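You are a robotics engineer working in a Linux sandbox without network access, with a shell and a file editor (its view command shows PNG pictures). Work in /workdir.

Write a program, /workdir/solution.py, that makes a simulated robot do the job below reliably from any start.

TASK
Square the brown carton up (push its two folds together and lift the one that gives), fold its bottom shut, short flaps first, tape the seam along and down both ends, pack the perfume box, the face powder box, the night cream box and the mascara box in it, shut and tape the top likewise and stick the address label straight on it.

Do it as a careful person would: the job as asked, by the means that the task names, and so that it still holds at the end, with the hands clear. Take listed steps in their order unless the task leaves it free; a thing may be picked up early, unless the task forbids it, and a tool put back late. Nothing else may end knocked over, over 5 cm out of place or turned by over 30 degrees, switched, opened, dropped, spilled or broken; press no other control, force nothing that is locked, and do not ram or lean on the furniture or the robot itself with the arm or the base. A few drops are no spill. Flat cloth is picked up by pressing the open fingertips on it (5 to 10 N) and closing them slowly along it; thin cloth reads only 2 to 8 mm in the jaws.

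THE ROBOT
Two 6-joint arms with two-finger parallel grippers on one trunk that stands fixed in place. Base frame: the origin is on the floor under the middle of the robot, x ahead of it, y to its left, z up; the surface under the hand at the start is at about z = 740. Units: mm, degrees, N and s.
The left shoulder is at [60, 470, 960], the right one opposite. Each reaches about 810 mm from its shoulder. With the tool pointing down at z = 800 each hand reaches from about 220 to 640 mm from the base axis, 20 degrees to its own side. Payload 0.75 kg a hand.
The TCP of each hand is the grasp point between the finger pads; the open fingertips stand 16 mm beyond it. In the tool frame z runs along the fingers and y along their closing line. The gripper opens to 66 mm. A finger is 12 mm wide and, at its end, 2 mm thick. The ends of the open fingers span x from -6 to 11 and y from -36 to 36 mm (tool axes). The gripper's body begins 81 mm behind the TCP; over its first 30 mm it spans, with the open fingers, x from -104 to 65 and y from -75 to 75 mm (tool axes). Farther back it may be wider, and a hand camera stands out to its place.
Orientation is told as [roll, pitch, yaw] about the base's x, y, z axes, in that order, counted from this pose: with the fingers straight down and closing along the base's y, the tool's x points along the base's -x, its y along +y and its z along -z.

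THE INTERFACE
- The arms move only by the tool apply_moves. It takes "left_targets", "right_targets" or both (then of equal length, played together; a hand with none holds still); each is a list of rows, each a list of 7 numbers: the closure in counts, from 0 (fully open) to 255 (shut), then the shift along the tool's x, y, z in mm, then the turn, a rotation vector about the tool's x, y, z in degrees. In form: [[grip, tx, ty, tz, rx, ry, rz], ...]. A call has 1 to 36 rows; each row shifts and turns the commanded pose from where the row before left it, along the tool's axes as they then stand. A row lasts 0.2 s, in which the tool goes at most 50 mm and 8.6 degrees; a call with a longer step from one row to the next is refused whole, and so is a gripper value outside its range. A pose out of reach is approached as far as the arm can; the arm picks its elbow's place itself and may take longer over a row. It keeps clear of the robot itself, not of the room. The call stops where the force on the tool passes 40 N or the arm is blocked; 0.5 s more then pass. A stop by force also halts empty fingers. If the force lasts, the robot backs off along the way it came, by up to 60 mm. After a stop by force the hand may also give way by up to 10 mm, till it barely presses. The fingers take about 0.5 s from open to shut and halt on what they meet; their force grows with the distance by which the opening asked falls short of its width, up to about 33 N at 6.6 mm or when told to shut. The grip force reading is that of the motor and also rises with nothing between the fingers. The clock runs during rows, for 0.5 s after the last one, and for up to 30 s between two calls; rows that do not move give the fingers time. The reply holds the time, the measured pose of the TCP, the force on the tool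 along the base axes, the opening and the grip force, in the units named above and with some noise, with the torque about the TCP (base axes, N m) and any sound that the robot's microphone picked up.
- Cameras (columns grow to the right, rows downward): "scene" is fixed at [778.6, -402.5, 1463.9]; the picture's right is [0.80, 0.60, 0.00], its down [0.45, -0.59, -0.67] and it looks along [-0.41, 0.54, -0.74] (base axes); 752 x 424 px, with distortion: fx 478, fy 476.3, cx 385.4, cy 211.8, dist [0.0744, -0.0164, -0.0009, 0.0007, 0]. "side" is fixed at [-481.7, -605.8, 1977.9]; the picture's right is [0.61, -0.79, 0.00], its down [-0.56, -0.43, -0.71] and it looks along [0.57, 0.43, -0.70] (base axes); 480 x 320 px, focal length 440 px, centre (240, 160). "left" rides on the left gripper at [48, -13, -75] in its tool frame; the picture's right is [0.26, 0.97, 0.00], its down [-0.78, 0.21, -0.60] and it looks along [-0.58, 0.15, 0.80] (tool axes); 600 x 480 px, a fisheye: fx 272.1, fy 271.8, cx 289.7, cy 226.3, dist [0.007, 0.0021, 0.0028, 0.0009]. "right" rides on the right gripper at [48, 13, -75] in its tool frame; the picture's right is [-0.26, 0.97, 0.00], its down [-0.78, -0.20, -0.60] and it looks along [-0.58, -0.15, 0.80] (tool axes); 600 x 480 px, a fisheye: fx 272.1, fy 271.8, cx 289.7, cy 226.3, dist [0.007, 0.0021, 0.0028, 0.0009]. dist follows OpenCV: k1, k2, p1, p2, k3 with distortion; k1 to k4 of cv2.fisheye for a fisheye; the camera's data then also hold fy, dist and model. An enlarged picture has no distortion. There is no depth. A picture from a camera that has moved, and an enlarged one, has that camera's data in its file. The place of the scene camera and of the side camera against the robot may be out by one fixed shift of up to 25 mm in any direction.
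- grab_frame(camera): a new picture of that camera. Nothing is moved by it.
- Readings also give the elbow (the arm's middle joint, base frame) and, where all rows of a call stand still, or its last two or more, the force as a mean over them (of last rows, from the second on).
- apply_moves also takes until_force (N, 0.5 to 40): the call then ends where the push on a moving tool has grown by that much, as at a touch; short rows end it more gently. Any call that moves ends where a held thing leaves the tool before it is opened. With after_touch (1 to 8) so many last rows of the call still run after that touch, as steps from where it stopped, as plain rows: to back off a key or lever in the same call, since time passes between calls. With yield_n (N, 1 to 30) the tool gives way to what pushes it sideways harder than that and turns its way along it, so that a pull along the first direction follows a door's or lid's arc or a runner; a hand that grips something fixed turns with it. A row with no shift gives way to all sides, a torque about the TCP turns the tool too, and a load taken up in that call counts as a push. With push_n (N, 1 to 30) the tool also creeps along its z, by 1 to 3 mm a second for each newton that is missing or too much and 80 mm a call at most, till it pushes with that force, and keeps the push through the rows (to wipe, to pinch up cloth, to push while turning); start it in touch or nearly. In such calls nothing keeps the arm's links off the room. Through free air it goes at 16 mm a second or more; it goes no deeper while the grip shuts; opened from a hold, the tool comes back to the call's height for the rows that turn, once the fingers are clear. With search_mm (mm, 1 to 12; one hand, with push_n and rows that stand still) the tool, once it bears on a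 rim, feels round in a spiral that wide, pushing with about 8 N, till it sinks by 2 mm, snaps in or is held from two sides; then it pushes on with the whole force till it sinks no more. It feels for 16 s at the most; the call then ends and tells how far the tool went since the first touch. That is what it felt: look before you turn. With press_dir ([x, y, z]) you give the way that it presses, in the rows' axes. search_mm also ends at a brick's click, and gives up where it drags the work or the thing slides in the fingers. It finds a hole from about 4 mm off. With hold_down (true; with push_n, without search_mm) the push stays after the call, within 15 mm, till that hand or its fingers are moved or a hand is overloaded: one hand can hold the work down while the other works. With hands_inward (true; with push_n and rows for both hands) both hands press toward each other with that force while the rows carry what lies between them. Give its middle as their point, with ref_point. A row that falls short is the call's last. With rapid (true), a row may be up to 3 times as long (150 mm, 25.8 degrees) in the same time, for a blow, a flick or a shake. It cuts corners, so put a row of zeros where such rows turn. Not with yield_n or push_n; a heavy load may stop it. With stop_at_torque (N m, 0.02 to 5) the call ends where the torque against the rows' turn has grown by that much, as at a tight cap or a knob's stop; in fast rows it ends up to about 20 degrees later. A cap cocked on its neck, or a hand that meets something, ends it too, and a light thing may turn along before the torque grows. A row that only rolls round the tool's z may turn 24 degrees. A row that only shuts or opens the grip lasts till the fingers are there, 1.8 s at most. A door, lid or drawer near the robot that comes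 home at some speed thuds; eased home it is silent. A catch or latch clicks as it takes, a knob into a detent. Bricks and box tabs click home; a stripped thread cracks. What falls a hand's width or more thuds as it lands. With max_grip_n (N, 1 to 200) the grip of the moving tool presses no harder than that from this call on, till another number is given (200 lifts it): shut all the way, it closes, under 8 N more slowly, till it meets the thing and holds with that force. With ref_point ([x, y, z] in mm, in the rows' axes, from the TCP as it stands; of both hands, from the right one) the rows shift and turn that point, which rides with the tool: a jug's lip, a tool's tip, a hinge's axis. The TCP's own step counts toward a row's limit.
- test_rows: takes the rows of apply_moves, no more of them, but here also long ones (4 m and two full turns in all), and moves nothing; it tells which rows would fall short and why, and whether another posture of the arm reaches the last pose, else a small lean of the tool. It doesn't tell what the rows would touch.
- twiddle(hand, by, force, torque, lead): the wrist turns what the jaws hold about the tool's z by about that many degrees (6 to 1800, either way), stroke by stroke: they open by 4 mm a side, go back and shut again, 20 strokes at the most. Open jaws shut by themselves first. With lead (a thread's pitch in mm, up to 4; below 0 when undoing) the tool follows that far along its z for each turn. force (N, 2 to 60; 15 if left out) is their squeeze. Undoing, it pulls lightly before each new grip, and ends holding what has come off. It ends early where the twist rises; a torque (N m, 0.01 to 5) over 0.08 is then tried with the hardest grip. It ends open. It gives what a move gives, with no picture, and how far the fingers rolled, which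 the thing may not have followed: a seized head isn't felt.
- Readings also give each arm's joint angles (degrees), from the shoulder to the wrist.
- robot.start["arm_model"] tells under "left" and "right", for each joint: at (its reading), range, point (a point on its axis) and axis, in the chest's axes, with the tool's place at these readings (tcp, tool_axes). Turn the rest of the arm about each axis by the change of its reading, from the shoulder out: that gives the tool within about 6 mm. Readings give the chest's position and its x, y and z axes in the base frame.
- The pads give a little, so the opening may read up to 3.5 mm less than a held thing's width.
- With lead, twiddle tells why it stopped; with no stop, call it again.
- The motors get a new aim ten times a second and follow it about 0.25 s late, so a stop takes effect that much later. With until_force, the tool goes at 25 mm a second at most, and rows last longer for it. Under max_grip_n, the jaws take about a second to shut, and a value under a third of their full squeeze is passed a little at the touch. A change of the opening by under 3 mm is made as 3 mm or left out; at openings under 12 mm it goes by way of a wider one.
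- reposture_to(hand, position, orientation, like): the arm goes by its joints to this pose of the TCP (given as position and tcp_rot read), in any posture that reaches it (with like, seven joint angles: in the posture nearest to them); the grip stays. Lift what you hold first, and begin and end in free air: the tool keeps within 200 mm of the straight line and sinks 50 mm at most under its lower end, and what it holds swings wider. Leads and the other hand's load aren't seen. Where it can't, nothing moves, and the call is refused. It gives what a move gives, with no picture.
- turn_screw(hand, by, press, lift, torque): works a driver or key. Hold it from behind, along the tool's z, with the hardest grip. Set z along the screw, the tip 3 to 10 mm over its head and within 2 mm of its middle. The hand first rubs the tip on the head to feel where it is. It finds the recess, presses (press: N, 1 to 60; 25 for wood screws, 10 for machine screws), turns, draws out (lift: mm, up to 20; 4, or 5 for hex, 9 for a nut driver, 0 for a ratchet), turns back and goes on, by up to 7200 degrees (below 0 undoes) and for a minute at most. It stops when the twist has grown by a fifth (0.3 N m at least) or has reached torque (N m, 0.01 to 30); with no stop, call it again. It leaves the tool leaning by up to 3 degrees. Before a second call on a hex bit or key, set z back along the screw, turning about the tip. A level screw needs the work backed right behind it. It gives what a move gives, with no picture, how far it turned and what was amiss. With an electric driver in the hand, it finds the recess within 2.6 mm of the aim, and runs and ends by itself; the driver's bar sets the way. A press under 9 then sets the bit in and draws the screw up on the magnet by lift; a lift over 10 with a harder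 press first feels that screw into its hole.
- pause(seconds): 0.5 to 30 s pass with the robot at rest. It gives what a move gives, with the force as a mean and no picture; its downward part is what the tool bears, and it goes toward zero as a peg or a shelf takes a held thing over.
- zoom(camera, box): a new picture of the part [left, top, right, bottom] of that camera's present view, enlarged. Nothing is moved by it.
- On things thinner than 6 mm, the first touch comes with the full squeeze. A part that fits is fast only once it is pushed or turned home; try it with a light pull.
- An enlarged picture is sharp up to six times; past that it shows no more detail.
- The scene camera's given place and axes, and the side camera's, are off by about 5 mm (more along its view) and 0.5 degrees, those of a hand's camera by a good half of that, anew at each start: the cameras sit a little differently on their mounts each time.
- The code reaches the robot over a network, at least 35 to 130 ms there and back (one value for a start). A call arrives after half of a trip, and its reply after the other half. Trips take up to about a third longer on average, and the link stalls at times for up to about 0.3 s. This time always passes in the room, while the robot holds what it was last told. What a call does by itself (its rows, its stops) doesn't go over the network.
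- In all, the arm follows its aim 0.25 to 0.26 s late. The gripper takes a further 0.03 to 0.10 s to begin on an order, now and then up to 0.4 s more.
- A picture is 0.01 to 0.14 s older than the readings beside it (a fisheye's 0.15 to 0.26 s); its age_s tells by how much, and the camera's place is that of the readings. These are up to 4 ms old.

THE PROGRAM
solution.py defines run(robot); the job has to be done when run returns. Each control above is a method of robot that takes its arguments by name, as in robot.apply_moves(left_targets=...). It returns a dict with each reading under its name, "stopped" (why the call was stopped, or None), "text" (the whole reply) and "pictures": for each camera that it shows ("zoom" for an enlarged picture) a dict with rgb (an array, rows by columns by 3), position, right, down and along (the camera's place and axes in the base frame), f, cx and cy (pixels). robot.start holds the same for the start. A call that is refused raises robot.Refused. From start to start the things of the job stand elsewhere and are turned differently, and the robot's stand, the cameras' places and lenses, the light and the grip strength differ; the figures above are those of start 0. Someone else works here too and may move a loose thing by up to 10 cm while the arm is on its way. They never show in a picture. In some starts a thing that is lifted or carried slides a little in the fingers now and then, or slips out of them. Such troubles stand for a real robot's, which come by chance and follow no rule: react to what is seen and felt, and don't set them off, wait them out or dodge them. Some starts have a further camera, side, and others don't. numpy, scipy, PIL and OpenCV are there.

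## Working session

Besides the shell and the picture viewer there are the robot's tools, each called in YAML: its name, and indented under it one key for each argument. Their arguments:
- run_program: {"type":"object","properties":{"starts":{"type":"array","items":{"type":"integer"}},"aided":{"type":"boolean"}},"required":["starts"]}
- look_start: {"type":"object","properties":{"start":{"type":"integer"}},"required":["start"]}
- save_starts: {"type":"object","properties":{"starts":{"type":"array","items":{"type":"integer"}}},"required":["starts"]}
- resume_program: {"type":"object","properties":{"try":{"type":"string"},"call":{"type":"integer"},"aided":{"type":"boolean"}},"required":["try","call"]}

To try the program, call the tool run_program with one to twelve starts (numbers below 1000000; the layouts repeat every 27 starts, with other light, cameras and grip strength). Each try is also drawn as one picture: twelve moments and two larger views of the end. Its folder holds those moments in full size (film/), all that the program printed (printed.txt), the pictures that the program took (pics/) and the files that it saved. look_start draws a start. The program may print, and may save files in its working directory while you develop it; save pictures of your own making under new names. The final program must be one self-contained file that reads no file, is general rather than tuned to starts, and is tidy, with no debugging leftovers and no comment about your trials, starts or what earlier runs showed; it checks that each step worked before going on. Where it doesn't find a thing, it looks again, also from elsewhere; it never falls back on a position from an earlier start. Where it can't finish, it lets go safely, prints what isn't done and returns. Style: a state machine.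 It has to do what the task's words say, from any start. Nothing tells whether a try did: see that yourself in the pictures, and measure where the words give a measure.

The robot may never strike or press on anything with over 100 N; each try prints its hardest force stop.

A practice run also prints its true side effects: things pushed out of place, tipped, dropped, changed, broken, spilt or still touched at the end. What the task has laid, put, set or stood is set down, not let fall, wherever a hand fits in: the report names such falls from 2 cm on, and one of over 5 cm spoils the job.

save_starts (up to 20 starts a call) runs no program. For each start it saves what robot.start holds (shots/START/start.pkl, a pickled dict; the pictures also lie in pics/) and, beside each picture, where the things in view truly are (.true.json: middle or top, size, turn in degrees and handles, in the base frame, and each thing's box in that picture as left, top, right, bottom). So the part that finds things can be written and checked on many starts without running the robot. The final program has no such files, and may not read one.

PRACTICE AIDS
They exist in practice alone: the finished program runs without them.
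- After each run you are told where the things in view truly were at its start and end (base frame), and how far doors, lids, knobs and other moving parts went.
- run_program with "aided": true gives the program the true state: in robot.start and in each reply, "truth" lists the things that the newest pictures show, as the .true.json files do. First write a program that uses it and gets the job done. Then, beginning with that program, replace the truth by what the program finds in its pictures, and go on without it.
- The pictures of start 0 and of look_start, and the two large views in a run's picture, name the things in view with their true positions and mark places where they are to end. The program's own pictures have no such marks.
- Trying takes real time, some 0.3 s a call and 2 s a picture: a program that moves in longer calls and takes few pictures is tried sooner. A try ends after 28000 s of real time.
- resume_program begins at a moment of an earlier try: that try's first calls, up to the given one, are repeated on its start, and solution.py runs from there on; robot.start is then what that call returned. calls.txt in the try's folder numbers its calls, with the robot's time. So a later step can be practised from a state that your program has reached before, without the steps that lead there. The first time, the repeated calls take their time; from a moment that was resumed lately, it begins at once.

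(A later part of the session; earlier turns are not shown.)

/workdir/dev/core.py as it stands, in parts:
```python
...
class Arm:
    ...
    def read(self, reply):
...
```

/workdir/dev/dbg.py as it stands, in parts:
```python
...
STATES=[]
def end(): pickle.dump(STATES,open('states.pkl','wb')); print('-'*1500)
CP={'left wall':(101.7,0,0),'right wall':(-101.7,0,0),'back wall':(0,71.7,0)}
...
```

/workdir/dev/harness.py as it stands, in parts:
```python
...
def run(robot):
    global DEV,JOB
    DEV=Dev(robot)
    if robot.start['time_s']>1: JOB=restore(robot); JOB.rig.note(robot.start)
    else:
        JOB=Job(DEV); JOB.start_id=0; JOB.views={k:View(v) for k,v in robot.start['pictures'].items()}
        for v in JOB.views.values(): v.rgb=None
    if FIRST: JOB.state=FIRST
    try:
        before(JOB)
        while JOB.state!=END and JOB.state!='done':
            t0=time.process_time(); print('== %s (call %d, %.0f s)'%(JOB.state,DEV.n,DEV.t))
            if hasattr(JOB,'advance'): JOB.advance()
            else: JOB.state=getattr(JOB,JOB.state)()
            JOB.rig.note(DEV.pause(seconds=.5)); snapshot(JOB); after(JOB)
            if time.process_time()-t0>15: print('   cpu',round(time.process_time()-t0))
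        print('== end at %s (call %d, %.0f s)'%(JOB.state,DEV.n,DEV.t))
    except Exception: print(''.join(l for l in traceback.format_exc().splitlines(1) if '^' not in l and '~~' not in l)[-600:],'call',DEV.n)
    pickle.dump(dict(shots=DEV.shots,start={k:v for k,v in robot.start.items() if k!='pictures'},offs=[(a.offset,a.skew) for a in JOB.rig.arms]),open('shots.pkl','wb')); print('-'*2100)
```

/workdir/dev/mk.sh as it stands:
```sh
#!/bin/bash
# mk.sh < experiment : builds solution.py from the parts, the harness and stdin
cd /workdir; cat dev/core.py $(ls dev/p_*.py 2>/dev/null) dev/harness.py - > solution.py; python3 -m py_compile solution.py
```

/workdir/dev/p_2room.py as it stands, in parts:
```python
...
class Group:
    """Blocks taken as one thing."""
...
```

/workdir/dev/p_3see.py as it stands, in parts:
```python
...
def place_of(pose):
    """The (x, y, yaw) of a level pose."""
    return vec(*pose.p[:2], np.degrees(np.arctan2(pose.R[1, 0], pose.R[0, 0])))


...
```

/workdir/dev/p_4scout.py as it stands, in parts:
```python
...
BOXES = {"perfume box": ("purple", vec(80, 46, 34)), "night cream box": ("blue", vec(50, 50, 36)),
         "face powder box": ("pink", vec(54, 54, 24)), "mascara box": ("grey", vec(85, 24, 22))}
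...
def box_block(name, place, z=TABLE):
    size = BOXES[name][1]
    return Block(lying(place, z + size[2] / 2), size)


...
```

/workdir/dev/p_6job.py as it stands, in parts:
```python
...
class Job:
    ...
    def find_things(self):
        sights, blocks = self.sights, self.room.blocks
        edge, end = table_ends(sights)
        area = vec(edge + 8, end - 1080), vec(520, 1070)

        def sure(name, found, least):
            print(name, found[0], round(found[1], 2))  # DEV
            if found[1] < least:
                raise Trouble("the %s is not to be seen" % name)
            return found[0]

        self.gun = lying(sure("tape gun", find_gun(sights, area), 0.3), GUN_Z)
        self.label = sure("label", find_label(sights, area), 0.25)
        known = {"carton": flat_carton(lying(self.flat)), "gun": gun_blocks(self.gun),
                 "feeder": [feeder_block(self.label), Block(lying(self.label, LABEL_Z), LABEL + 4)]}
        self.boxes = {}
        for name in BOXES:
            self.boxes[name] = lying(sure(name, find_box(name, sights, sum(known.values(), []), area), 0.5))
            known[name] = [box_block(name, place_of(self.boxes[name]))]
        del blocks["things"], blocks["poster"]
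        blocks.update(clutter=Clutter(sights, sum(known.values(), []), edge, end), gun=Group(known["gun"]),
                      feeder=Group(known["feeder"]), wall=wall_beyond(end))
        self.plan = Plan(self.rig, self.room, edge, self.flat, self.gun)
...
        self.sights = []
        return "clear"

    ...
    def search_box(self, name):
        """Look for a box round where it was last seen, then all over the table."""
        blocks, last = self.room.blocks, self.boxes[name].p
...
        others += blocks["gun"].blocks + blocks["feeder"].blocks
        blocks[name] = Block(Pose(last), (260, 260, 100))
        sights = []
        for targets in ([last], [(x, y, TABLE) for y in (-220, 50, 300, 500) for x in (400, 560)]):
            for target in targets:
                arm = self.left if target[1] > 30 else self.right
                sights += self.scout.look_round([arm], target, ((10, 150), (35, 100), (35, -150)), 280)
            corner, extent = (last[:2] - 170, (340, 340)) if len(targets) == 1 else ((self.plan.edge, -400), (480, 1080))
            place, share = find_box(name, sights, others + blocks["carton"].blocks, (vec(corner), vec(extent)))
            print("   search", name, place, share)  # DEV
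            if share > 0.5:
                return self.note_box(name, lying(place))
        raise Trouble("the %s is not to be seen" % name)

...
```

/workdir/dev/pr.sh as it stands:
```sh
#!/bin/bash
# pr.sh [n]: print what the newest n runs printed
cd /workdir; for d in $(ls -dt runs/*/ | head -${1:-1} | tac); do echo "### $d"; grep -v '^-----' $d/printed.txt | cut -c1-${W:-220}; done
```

resume_program:
  try: "075_start6"
  call: 106
  aided: true

```text
start 6: the program ran to its end; ended at 223 s after 26 calls; force stops 0; side effects: none; picture: runs/076_start6/film.png
truly, at the start (base frame, mm): brown carton middle [414.0, 111.0, 742.0], turned -11.0 degrees; perfume box middle [448.0, 323.0, 757.0], turned 32.0 degrees; brown carton inside top [406.0, 72.0, 813.0], turned -11.0 degrees; face powder box middle [319.0, -188.0, 752.0], turned -19.0 degrees; night cream box middle [650.0, 291.0, 758.0], turned -28.0 degrees; mascara box middle [366.0, -92.0, 751.0], turned 139.0 degrees; address label middle [512.0, -186.0, 815.0], turned -61.0 degrees; brown carton left top flap middle [400.0, 193.0, 748.0], turned to 0.0 degrees (shut 90.0, open 0.0); brown carton front top flap middle [430.0, 191.0, 742.0], turned to 0.0 degrees (shut 90.0, open 0.0); brown carton left wall middle [385.0, 117.0, 748.0], turned to 2.0 degrees (shut 90.0, open 0.0); brown carton left bottom flap middle [369.0, 41.0, 748.0], turned to 0.0 degrees (shut 90.0, open 0.0); brown carton front bottom flap middle [398.0, 31.0, 742.0], turned to 0.0 degrees (shut 90.0, open 0.0); brown carton back top flap middle [567.0, 163.0, 751.0], turned to 0.0 degrees (shut 90.0, open 0.0); brown carton back wall middle [551.0, 83.0, 751.0], turned to 178.0 degrees (shut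 90.0, open 0.0); brown carton back bottom flap middle [535.0, 4.0, 751.0], turned to 0.0 degrees (shut 90.0, open 0.0); red tape gun middle [507.0, 484.0, 769.0], turned 6.0 degrees
truly, at the end (base frame, mm): brown carton middle [414.0, 111.0, 742.0], turned -11.0 degrees; perfume box middle [415.0, 573.0, 757.0], turned 65.0 degrees; brown carton inside top [406.0, 72.0, 813.0], turned -11.0 degrees; face powder box middle [319.0, -188.0, 752.0], turned -19.0 degrees; night cream box middle [730.0, 312.0, 758.0], turned -33.0 degrees; mascara box middle [366.0, -92.0, 751.0], turned 139.0 degrees; address label middle [512.0, -186.0, 815.0], turned -61.0 degrees; purple sponge pack middle [355.0, -360.0, 785.0], turned -90.0 degrees; hook rack sign middle [395.0, -575.0, 766.0], turned -90.0 degrees; pink sponge pack middle [455.0, -360.0, 785.0], turned -90.0 degrees; red tape gun middle [507.0, 484.0, 769.0], turned 6.0 degrees; notched bar middle [330.0, -575.0, 749.0], turned -90.0 degrees; orange sponge pack middle [555.0, -360.0, 785.0], turned -90.0 degrees; hook rack base middle [515.0, -575.0, 751.0], turned -90.0 degrees
truly, parts that move: brown carton left top flap turns from 90 (shut) to 0 (open) degrees: 0 at the start, 0 to 0 on the way, 0 at the end; brown carton front top flap turns from 90 (shut) to 0 (open) degrees: 0 at the start, 0 to 0 on the way, 0 at the end; brown carton left wall turns from 90 (shut) to 0 (open) degrees: 2 at the start, 2 to 2 on the way, 2 at the end; brown carton left bottom flap turns from 90 (shut) to 0 (open) degrees: 0 at the start, 0 to 0 on the way, 0 at the end; brown carton front bottom flap turns from 90 (shut) to 0 (open) degrees: 0 at the start, 0 to 0 on the way, 0 at the end; brown carton back top flap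 turns from 90 (shut) to 0 (open) degrees: 0 at the start, 0 to 0 on the way, 0 at the end; brown carton back wall turns from 90 (shut) to 0 (open) degrees: 178 at the start, 178 to 178 on the way, 178 at the end; brown carton back bottom flap turns from 90 (shut) to 0 (open) degrees: 0 at the start, 0 to 0 on the way, 0 at the end
_start6/snap_106.key', 106, 184.8)
== clear (call 106, 185 s)
   enter left 4 [ 16.  45.  61.   3.  60. -13.] [ 16.  57.  54.   4.  55. -13.] 29
   box night cream box [ 1.1 -0.5  0.2] 0.96
clear: the night cream box is not in the left hand
== clear (call 118, 202 s)
   enter left 4 [ 16.  45.  60.   3.  60. -13.] [ 16.  58.  53.   3.  55. -13.] 28
   box night cream box [0. 0. 0.] 0.0
olution.py", line 1473, in advance
    self.state = getattr(self, state)()
  File "solution.py", line 1628, in clear
    lean, _ = ways[self.take_box(arm, name, [box_grip(name, *way) for way in ways])]
  File "solution.py", line 1578, in take_box
    self.search_box(name)
  File "solution.py", line 1552, in search_box
    place, share = find_box(name, sights, others + blocks["carton"].blocks, (vec(corner), vec(extent)))
  File "solution.py", line 991, in find_box
    body *= block.distance(points * (1, 1, 0) + (0, 0, block.pose.p[2])) > 4
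AttributeError: 'Group' object has no attribute 'pose'
 call 132
------------------------------------------------------------------------------------------------------------------------------------------------------------------------------------------------------------------------------------------------------------------------------------------------------------------------------------------------------------------------------------------------------------------------------------------------------------------------------------------------------------------------------------------------------------------------------------------------------------------------------------------------------------------------------------------------------------------------------------------------------------------------------------------------------------------------------------------------------------------------------------------------------------------------------------------------------------------------------------------------------------------------------------------------------------------------------------------------------------------------------------------------------------------------------------------------------------------------------------------------------------------------------------------------------------------------------------------------------------------------------------------------------------------------------------------------------------------------------------------------------------------------------------------------------------
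```

```bash
cd /workdir && dev/pr.sh 1 | cut -c1-170
```

```text
### runs/076_start6/
restored (np.float64(0.5633773589141), '/workdir/runs/075_start6/snap_106.key', 106, 184.8)
== clear (call 106, 185 s)
   enter left 4 [ 16.  45.  61.   3.  60. -13.] [ 16.  57.  54.   4.  55. -13.] 29
   box night cream box [ 1.1 -0.5  0.2] 0.96
clear: the night cream box is not in the left hand
== clear (call 118, 202 s)
   enter left 4 [ 16.  45.  60.   3.  60. -13.] [ 16.  58.  53.   3.  55. -13.] 28
   box night cream box [0. 0. 0.] 0.0
olution.py", line 1473, in advance
    self.state = getattr(self, state)()
  File "solution.py", line 1628, in clear
    lean, _ = ways[self.take_box(arm, name, [box_grip(name, *way) for way in ways])]
  File "solution.py", line 1578, in take_box
    self.search_box(name)
  File "solution.py", line 1552, in search_box
    place, share = find_box(name, sights, others + blocks["carton"].blocks, (vec(corner), vec(extent)))
  File "solution.py", line 991, in find_box
    body *= block.distance(points * (1, 1, 0) + (0, 0, block.pose.p[2])) > 4
AttributeError: 'Group' object has no attribute 'pose'
 call 132
```

```bash
cd /workdir && python3 - <<'E'
s=open('dev/p_6job.py').read()
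s=s.replace('''        blocks.update({name: Group(known[name]) for name in ("carton", *BOXES)})
''','''        blocks.update({name: known[name][0] for name in BOXES}, carton=Group(known["carton"]))
''').replace("others = [blocks[n] for n in BOXES if n != name and n in blocks] + ","others = [box_block(n, place_of(self.boxes[n])) for n in self.boxes if n != name]\n        others += ")
open('dev/p_6job.py','w').write(s)
s=open('dev/harness.py').read()
s=s.replace("'-'*1500","'-'*2100")
open('dev/harness.py','w').write(s)
E
echo "END='fold_short_flaps'
def after(j):
    if j.state not in('find_things','clear'): tell()" | dev/mk.sh
```

```text
(no output)
```

resume_program:
  try: "076_start6"
  call: 118
  aided: true

```text
start 6: the program ran to its end; ended at 890 s after 363 calls; force stops 0; side effects: pc carton left is still touched; picture: runs/077_start6/film.png
truly, at the start (base frame, mm): brown carton middle [414.0, 111.0, 742.0], turned -11.0 degrees; perfume box middle [448.0, 323.0, 757.0], turned 32.0 degrees; brown carton inside top [406.0, 72.0, 813.0], turned -11.0 degrees; face powder box middle [319.0, -188.0, 752.0], turned -19.0 degrees; night cream box middle [650.0, 291.0, 758.0], turned -28.0 degrees; mascara box middle [366.0, -92.0, 751.0], turned 139.0 degrees; address label middle [512.0, -186.0, 815.0], turned -61.0 degrees; brown carton left top flap middle [400.0, 193.0, 748.0], turned to 0.0 degrees (shut 90.0, open 0.0); brown carton front top flap middle [430.0, 191.0, 742.0], turned to 0.0 degrees (shut 90.0, open 0.0); brown carton left wall middle [385.0, 117.0, 748.0], turned to 2.0 degrees (shut 90.0, open 0.0); brown carton left bottom flap middle [369.0, 41.0, 748.0], turned to 0.0 degrees (shut 90.0, open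 0.0); brown carton front bottom flap middle [398.0, 31.0, 742.0], turned to 0.0 degrees (shut 90.0, open 0.0); brown carton back top flap middle [567.0, 163.0, 751.0], turned to 0.0 degrees (shut 90.0, open 0.0); brown carton back wall middle [551.0, 83.0, 751.0], turned to 178.0 degrees (shut 90.0, open 0.0); brown carton back bottom flap middle [535.0, 4.0, 751.0], turned to 0.0 degrees (shut 90.0, open 0.0); red tape gun middle [507.0, 484.0, 769.0], turned 6.0 degrees
truly, at the end (base frame, mm): brown carton middle [470.0, 110.0, 742.0], turned -88.0 degrees; perfume box middle [415.0, 573.0, 757.0], turned 65.0 degrees; brown carton inside top [430.0, 109.0, 813.0], turned -88.0 degrees; face powder box middle [328.0, 304.0, 752.0], turned 138.0 degrees; night cream box middle [388.0, 361.0, 758.0], turned 21.0 degrees; mascara box middle [312.0, 513.0, 751.0], turned -161.0 degrees; address label middle [526.0, -224.0, 815.0], turned -80.0 degrees; brown carton left wall middle [469.0, 140.0, 748.0], turned to 2.0 degrees (shut 90.0, open 0.0); brown carton left top flap middle [546.0, 142.0, 748.0], turned to 0.3 degrees (shut 90.0, open 0.0); brown carton left bottom flap middle [392.0, 138.0, 748.0], turned to 0.2 degrees (shut 90.0, open 0.0); brown carton front top flap middle [551.0, 112.0, 742.0], turned to 0.0 degrees (shut 90.0, open 0.0); brown carton back wall middle [474.0, -30.0, 751.0], turned to 178.0 degrees (shut 90.0, open 0.0); brown carton front bottom flap middle [389.0, 108.0, 742.0], turned to 0.0 degrees (shut 90.0, open 0.0); brown carton back bottom flap middle [392.0, -32.0, 750.0], turned to 0.4 degrees (shut 90.0, open 0.0); brown carton right wall middle [474.0, -60.0, 744.0], turned to 2.0 degrees (shut 90.0, open 0.0); brown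 carton right bottom flap middle [397.0, -62.0, 744.0], turned to 0.0 degrees (shut 90.0, open 0.0)
truly, parts that move: brown carton left top flap turns from 90 (shut) to 0 (open) degrees: 0 at the start, 0 to 0.5 on the way, 0.3 at the end; brown carton front top flap turns from 90 (shut) to 0 (open) degrees: 0 at the start, 0 to 0 on the way, 0 at the end; brown carton left wall turns from 90 (shut) to 0 (open) degrees: 2 at the start, 2 to 3.5 on the way, 2 at the end; brown carton left bottom flap turns from 90 (shut) to 0 (open) degrees: 0 at the start, 0 to 0.4 on the way, 0.2 at the end; brown carton front bottom flap turns from 90 (shut) to 0 (open) degrees: 0 at the start, 0 to 0.1 on the way, 0 at the end; brown carton back top flap turns from 90 (shut) to 0 (open) degrees: 0 at the start, -0.2 to 0.5 on the way, 0.4 at the end; brown carton back wall turns from 90 (shut) to 0 (open) degrees: 178 at the start, 176.5 to 178 on the way, 178 at the end; brown carton back bottom flap turns from 90 (shut) to 0 (open) degrees: 0 at the start, 0 to 0.6 on the way, 0.4 at the end
(arm is left)), CORNER) for key in keys]
                     for arm in rig.arms})
  File "solution.py", line 317, in play
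    angles = {arm: arm.solve(padded(track)) for arm, track in tracks.items()}
  File "solution.py", line 238, in solve
    raise Trouble("the %s arm does not reach %s" % (self.name, goal.p.round()))
<run_path>.Trouble: the right arm does not reach [472. 108. 898.]
 call 481
------------------------------------------------------------------------------------------------------------------------------------------------------------------------------------------------------------------------------------------------------------------------------------------------------------------------------------------------------------------------------------------------------------------------------------------------------------------------------------------------------------------------------------------------------------------------------------------------------------------------------------------------------------------------------------------------------------------------------------------------------------------------------------------------------------------------------------------------------------------------------------------------------------------------------------------------------------------------------------------------------------------------------------------------------------------------------------------------------------------------------------------------------------------------------------------------------------------------------------------------------------------------------------------------------------------------------------------------------------------------------------------------------------------------------------------------------------------------------------------------------------------------------------------------------------------------------------------------------------------------------------------------------------------------------------------------------------------------------------------------------------------------------------------------------------------------------------------------------------------------------------------------------------------------------------------------------------------------------------------------------------------------------------------------------------------------------------------------------------------------------------------------------------------------------------
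```

```bash
cd /workdir && dev/pr.sh 1 | cut -c1-170
```

```text
### runs/077_start6/
restored (np.float64(0.44690998656596703), '/workdir/runs/076_start6/snap_118.key', 118, 202.5)
== clear (call 118, 202 s)
   enter left 4 [ 16.  45.  60.   3.  60. -13.] [ 16.  58.  53.   3.  55. -13.] 28
   box night cream box [0. 0. 0.] 0.0
   search night cream box [728.6 309.9  57.6] 0.9852216748768473
   enter left 12 [  6.  43.  78.  42.  26. -59.] [  9.  61.  56.  34.  28. -49.] 21
   box night cream box [ 0.5 -0.1 -0.4] 0.96
   best [385.  360.   21.3] [ 84. 235.  18.  39.  27.] gun
   enter left 0 [ 39.  13. 142. -89.  36. 141.] [  39.   24.  141. -102.   36.  158.] 44
== clear (call 151, 253 s)
   enter right 0 [ 51.  21. 104.  -1.  40.   3.] [ 51.  35. 100.  -1.  30.   3.] 49
   box mascara box [-2.8  1.2 -0.4] 0.95
   enter right 0 [ 59.  49.  60.   9.  58. -35.] [ 59.  53.  61.  10.  53. -36.] 92
== clear (call 168, 282 s)
   enter left 0 [ 56.  37.  72.  -0.  71. -34.] [ 56.  45.  76.  -0.  59. -34.] 93
   box mascara box [-1.9  1.8 -0.3] 0.86
   best [310.  510.  -70.9] [ 16. 327.  24.  16.  17.] perfume box
   enter left 0 [ -8.   4. 141.  -0.  35. -79.] [ -8.  14. 142.  -0.  25. -79.] 24
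== clear (call 192, 323 s)
   enter right 0 [ 41.   7. 126.  14.  35. -42.] [ 43.  23. 124.  21.  21. -49.] 56
   box face powder box [-3.8  2.4 -1.1] 0.96
   enter right 0 [ 59.  49.  60.   9.  59. -35.] [ 59.  53.  61.  10.  53. -36.] 92
== clear (call 209, 349 s)
   enter left 0 [ 56.  37.  72.  -0.  71. -34.] [ 56.  45.  76.  -0.  59. -34.] 93
   box face powder box [-0.3  2.2 -0.7] 0.76
   best [325.  300.   47.3] [ 18. 265.  17.  17.  23.] night cream box
   enter left 0 [ 32.  12. 128.   0.  40.  79.] [ 32.  20. 128.   0.  32.  79.] 25
== clear (call 227, 381 s)
  T  [470. 100. 720.] hd -11.2 up 0.00 bb=0 bt=0 bw=178 fb=0 ft=0 lb=0 lt=0 lw=2
== drag (call 230, 382 s)
   carton [481.1  95.1  78.9] 0.99 [0.4 0.3 0.2]
   enter left 0 [ 37.  29. 102.  -1.  35.   4.] [32. 42. 86.  1. 37. -2.] 73
   enter right 1 [46. 54. 56.  2. 42. -3.] [52. 48. 78. -4. 26.  7.] 14
   enter left 0 [ 37.  28. 102.  -1.  34.   4.] [33. 41. 87.  1. 37. -2.] 72
   enter right 1 [46. 53. 59.  2. 40. -4.] [52. 47. 80. -4. 25.  7.] 14
  T  [563.  88. 733.] hd -39.8 up -0.19 bb=0 bt=0 bw=178 fb=0 ft=0 lb=0 lt=0 lw=2 rb=0
== drag (call 253, 428 s)
   carton [566.2  84.5  58.6] 0.99 [0.4 0.4 0.2]
   enter left 0 [29. 46. 69.  1. 50. -5.] [ 38.  32. 105.  -3.  27.   7.] 66
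   enter right 1 [41. 61. 43.  3. 48. -7.] [52. 45. 83. -7. 24. 12.] 5
   enter left 0 [ 44.  23. 113.  -3.  30.   9.] [35. 39. 91.  1. 34. -3.] 56
   enter right 0 [48. 59. 44.  1. 63. -3.] [57. 48. 74. -2. 43.  7.] 39
   enter left 0 [ 38.  27. 105.  -1.  33.   2.] [34. 37. 97.  1. 32. -2.] 66
   enter right 0 [51. 47. 67. -1. 51.  2.] [48. 58. 54.  0. 53. -2.] 35
  T  [484.  85. 749.] hd -76.7 up 0.09 bb=0 bw=178 fb=0 ft=0 lb=0 lt=0 lw=2 rb=0 rw=2
== drag (call 282, 488 s)
   carton [482.4  77.4   9. ] 0.99 [0.2 0.4 0.1]
   enter left 0 [35. 34. 91. -1. 39.  2.] [31. 36. 99.  1. 31. -3.] 73
   enter right 0 [47. 54. 54.  0. 58. -2.] [49. 64. 41. -0. 60.  2.] 22
   enter left 0 [ 33.  29. 101.  -0.  35.   1.] [31. 37. 96.  0. 32. -1.] 71
   enter right 1 [48. 52. 61.  1. 39. -1.] [50. 53. 68. -1. 32.  2.] 37
   enter left 0 [31. 31. 98.  1. 36. -2.] [35. 37. 97. -1. 32.  2.] 73
   enter right 0 [49. 61. 40. -0. 65.  1.] [48. 58. 54.  0. 53. -1.] 35
  T  [474.  94. 734.] hd 72.7 up -0.39 bb=0 bt=0 bw=178 fb=0 lb=0 lt=0 lw=2 rb=0 rw=2
== drag (call 311, 544 s)
   carton [476.9  94.1  -4.6] 0.99 [0.2 0.4 0.1]
   enter left 0 [33. 32. 95.  0. 37. -1.] [34. 37. 97. -0. 32.  1.] 86
   enter right 0 [48. 56. 49.  0. 60. -0.] [48. 58. 54. -0. 53.  0.] 36
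  T  [471.  91. 735.] hd 81.3 up -0.15 bb=0 bt=0 bw=178 fb=0 ft=0 lb=0 lt=0 lw=2 rb=0 rw=2
== drag (call 329, 584 s)
   carton [471.4  91.1  -4.4] 0.99 [0.2 0.4 0.1]
  T  [0. 0. 0.] hd 0.0 up 1.00 
== square (call 342, 612 s)
   enter left 0 [ 16.  31.  95.  24.  52. -93.] [   7.   44.   97.   60.   55. -130.] 17
   enter right 0 [ 37.  39.  82.  23.  47. -62.] [ 47.  58.  39.  32.  52. -52.] 2
   [349 stop: stopped in row 8 (left hand): the arm was blocked (hand on something o]
square: stopped in row 8 (left hand): the arm was blocked (hand on something outside); the commanded pose is now the measured one
  T  [477. 111. 756.] hd 84.5 up -0.08 bw=178 fb=0 ft=0 lb=0 lt=0 lw=2 rb=0 rw=2
== drag (call 357, 637 s)
   carton [473.   97.   -4.2] 0.99 [0.2 0.4 0.1]
   enter left 0 [33. 31. 97.  0. 37. -1.] [34. 37. 97. -0. 32.  1.] 84
   enter right 0 [48. 56. 49. -0. 60.  0.] [48. 58. 54.  0. 53. -0.] 36
  T  [468.  92. 734.] hd 70.3 up -0.39 bb=0 bt=0 bw=178 fb=0 lb=0 lt=0 lw=2 rb=0 rw=2
== drag (call 375, 677 s)
   carton [471.6  90.9  -6.8] 0.99 [0.2 0.4 0.1]
  T  [0. 0. 0.] hd 0.0 up 1.00 
== square (call 388, 704 s)
   enter left 0 [ 16.  33.  92.  23.  54. -94.] [   7.   46.   93.   57.   57. -129.] 21
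   enter right 0 [ 38.  37.  85.  22.  44. -59.] [ 47.  57.  42.  31.  49. -50.] 2
   square [3.7 8.8] {'rests': (np.float64(3.6743937589076427), np.float64(23.361571763151993)), 'folds': array([ 102.9, -125.8])}
   closer 60.5066397062036
square: the right arm does not reach [474. 113. 895.]
  T  [465.  88. 735.] hd 79.9 up -0.15 bb=0 bt=0 bw=178 fb=0 ft=0 lb=0 lt=0 lw=2 rb=0 rw=2
== drag (call 406, 735 s)
   carton [465.2  88.   -5.8] 0.99 [0.2 0.4 0.1]
  T  [0. 0. 0.] hd 0.0 up 1.00 
== square (call 419, 762 s)
   enter left 0 [ 17.  32.  95.  24.  52. -93.] [   8.   45.   96.   59.   56. -130.] 16
   enter right 0 [ 38.  37.  86.  23.  44. -61.] [ 47.  55.  46.  33.  49. -52.] 2
   square [3.7 8.9] {'rests': (np.float64(3.723934756253202), np.float64(23.309497871746565)), 'folds': array([ 127.6, -121.6])}
   closer 61.91482226159076
square: the right arm does not reach [469. 127. 893.]
  T  [475.  11. 749.] hd -79.6 up 0.09 bb=0 bw=178 fb=0 ft=0 lb=0 lt=0 lw=2 rb=0 rw=2
== drag (call 437, 793 s)
   carton [473.8   2.4   6. ] 0.99 [0.2 0.4 0.1]
   enter left 0 [43. 40. 81. -2. 44.  6.] [33. 38. 94.  2. 33. -7.] 92
   enter right 0 [41. 43. 75.  2. 47. -5.] [49. 56. 57. -1. 52.  5.] 16
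  T  [472.  81. 734.] hd 86.0 up -0.00 bb=0 bt=0 bw=178 lb=0 lt=0 lw=2 rb=0 rt=0 rw=2
== drag (call 457, 838 s)
   carton [470.8  88.6  -3.6] 0.99 [0.2 0.4 0.1]
  T  [0. 0. 0.] hd 0.0 up 1.00 
== square (call 470, 866 s)
   enter left 0 [ 17.  31.  96.  24.  51. -92.] [   8.   44.   98.   61.   54. -131.] 16
   enter right 0 [ 37.  39.  82.  23.  47. -64.] [ 46.  58.  40.  33.  52. -54.] 1
   square [3.3 8.7] {'rests': (np.float64(3.3143832828968627), np.float64(25.53848560135352)), 'folds': array([ 109.9, -115.2])}
   closer 73.82190565195947
square: the right arm does not reach [472. 108. 898.]
], 6), **where)
  File "solution.py", line 1676, in press
    rig.play({arm: [hands(key, **where)[arm] for key in keys] for arm in rig.arms},
             pushes={arm: [(frame.R @ (0, -arm.side * key[1], -2.5 * (arm is left)), CORNER) for key in keys]
                     for arm in rig.arms})
  File "solution.py", line 317, in play
    angles = {arm: arm.solve(padded(track)) for arm, track in tracks.items()}
  File "solution.py", line 238, in solve
    raise Trouble("the %s arm does not reach %s" % (self.name, goal.p.round()))
<run_path>.Trouble: the right arm does not reach [472. 108. 898.]
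 call 481
```

```bash
cd /workdir; ls; wc -l core.py p_*.py
```

```text
__pycache__
dev
pics
runs
shots
solution.py
start0
v
0 total
wc: 'p_*.py': No such file or directory
```

```bash
cd /workdir; cat core.py
```

```text
cat: core.py: No such file or directory
```

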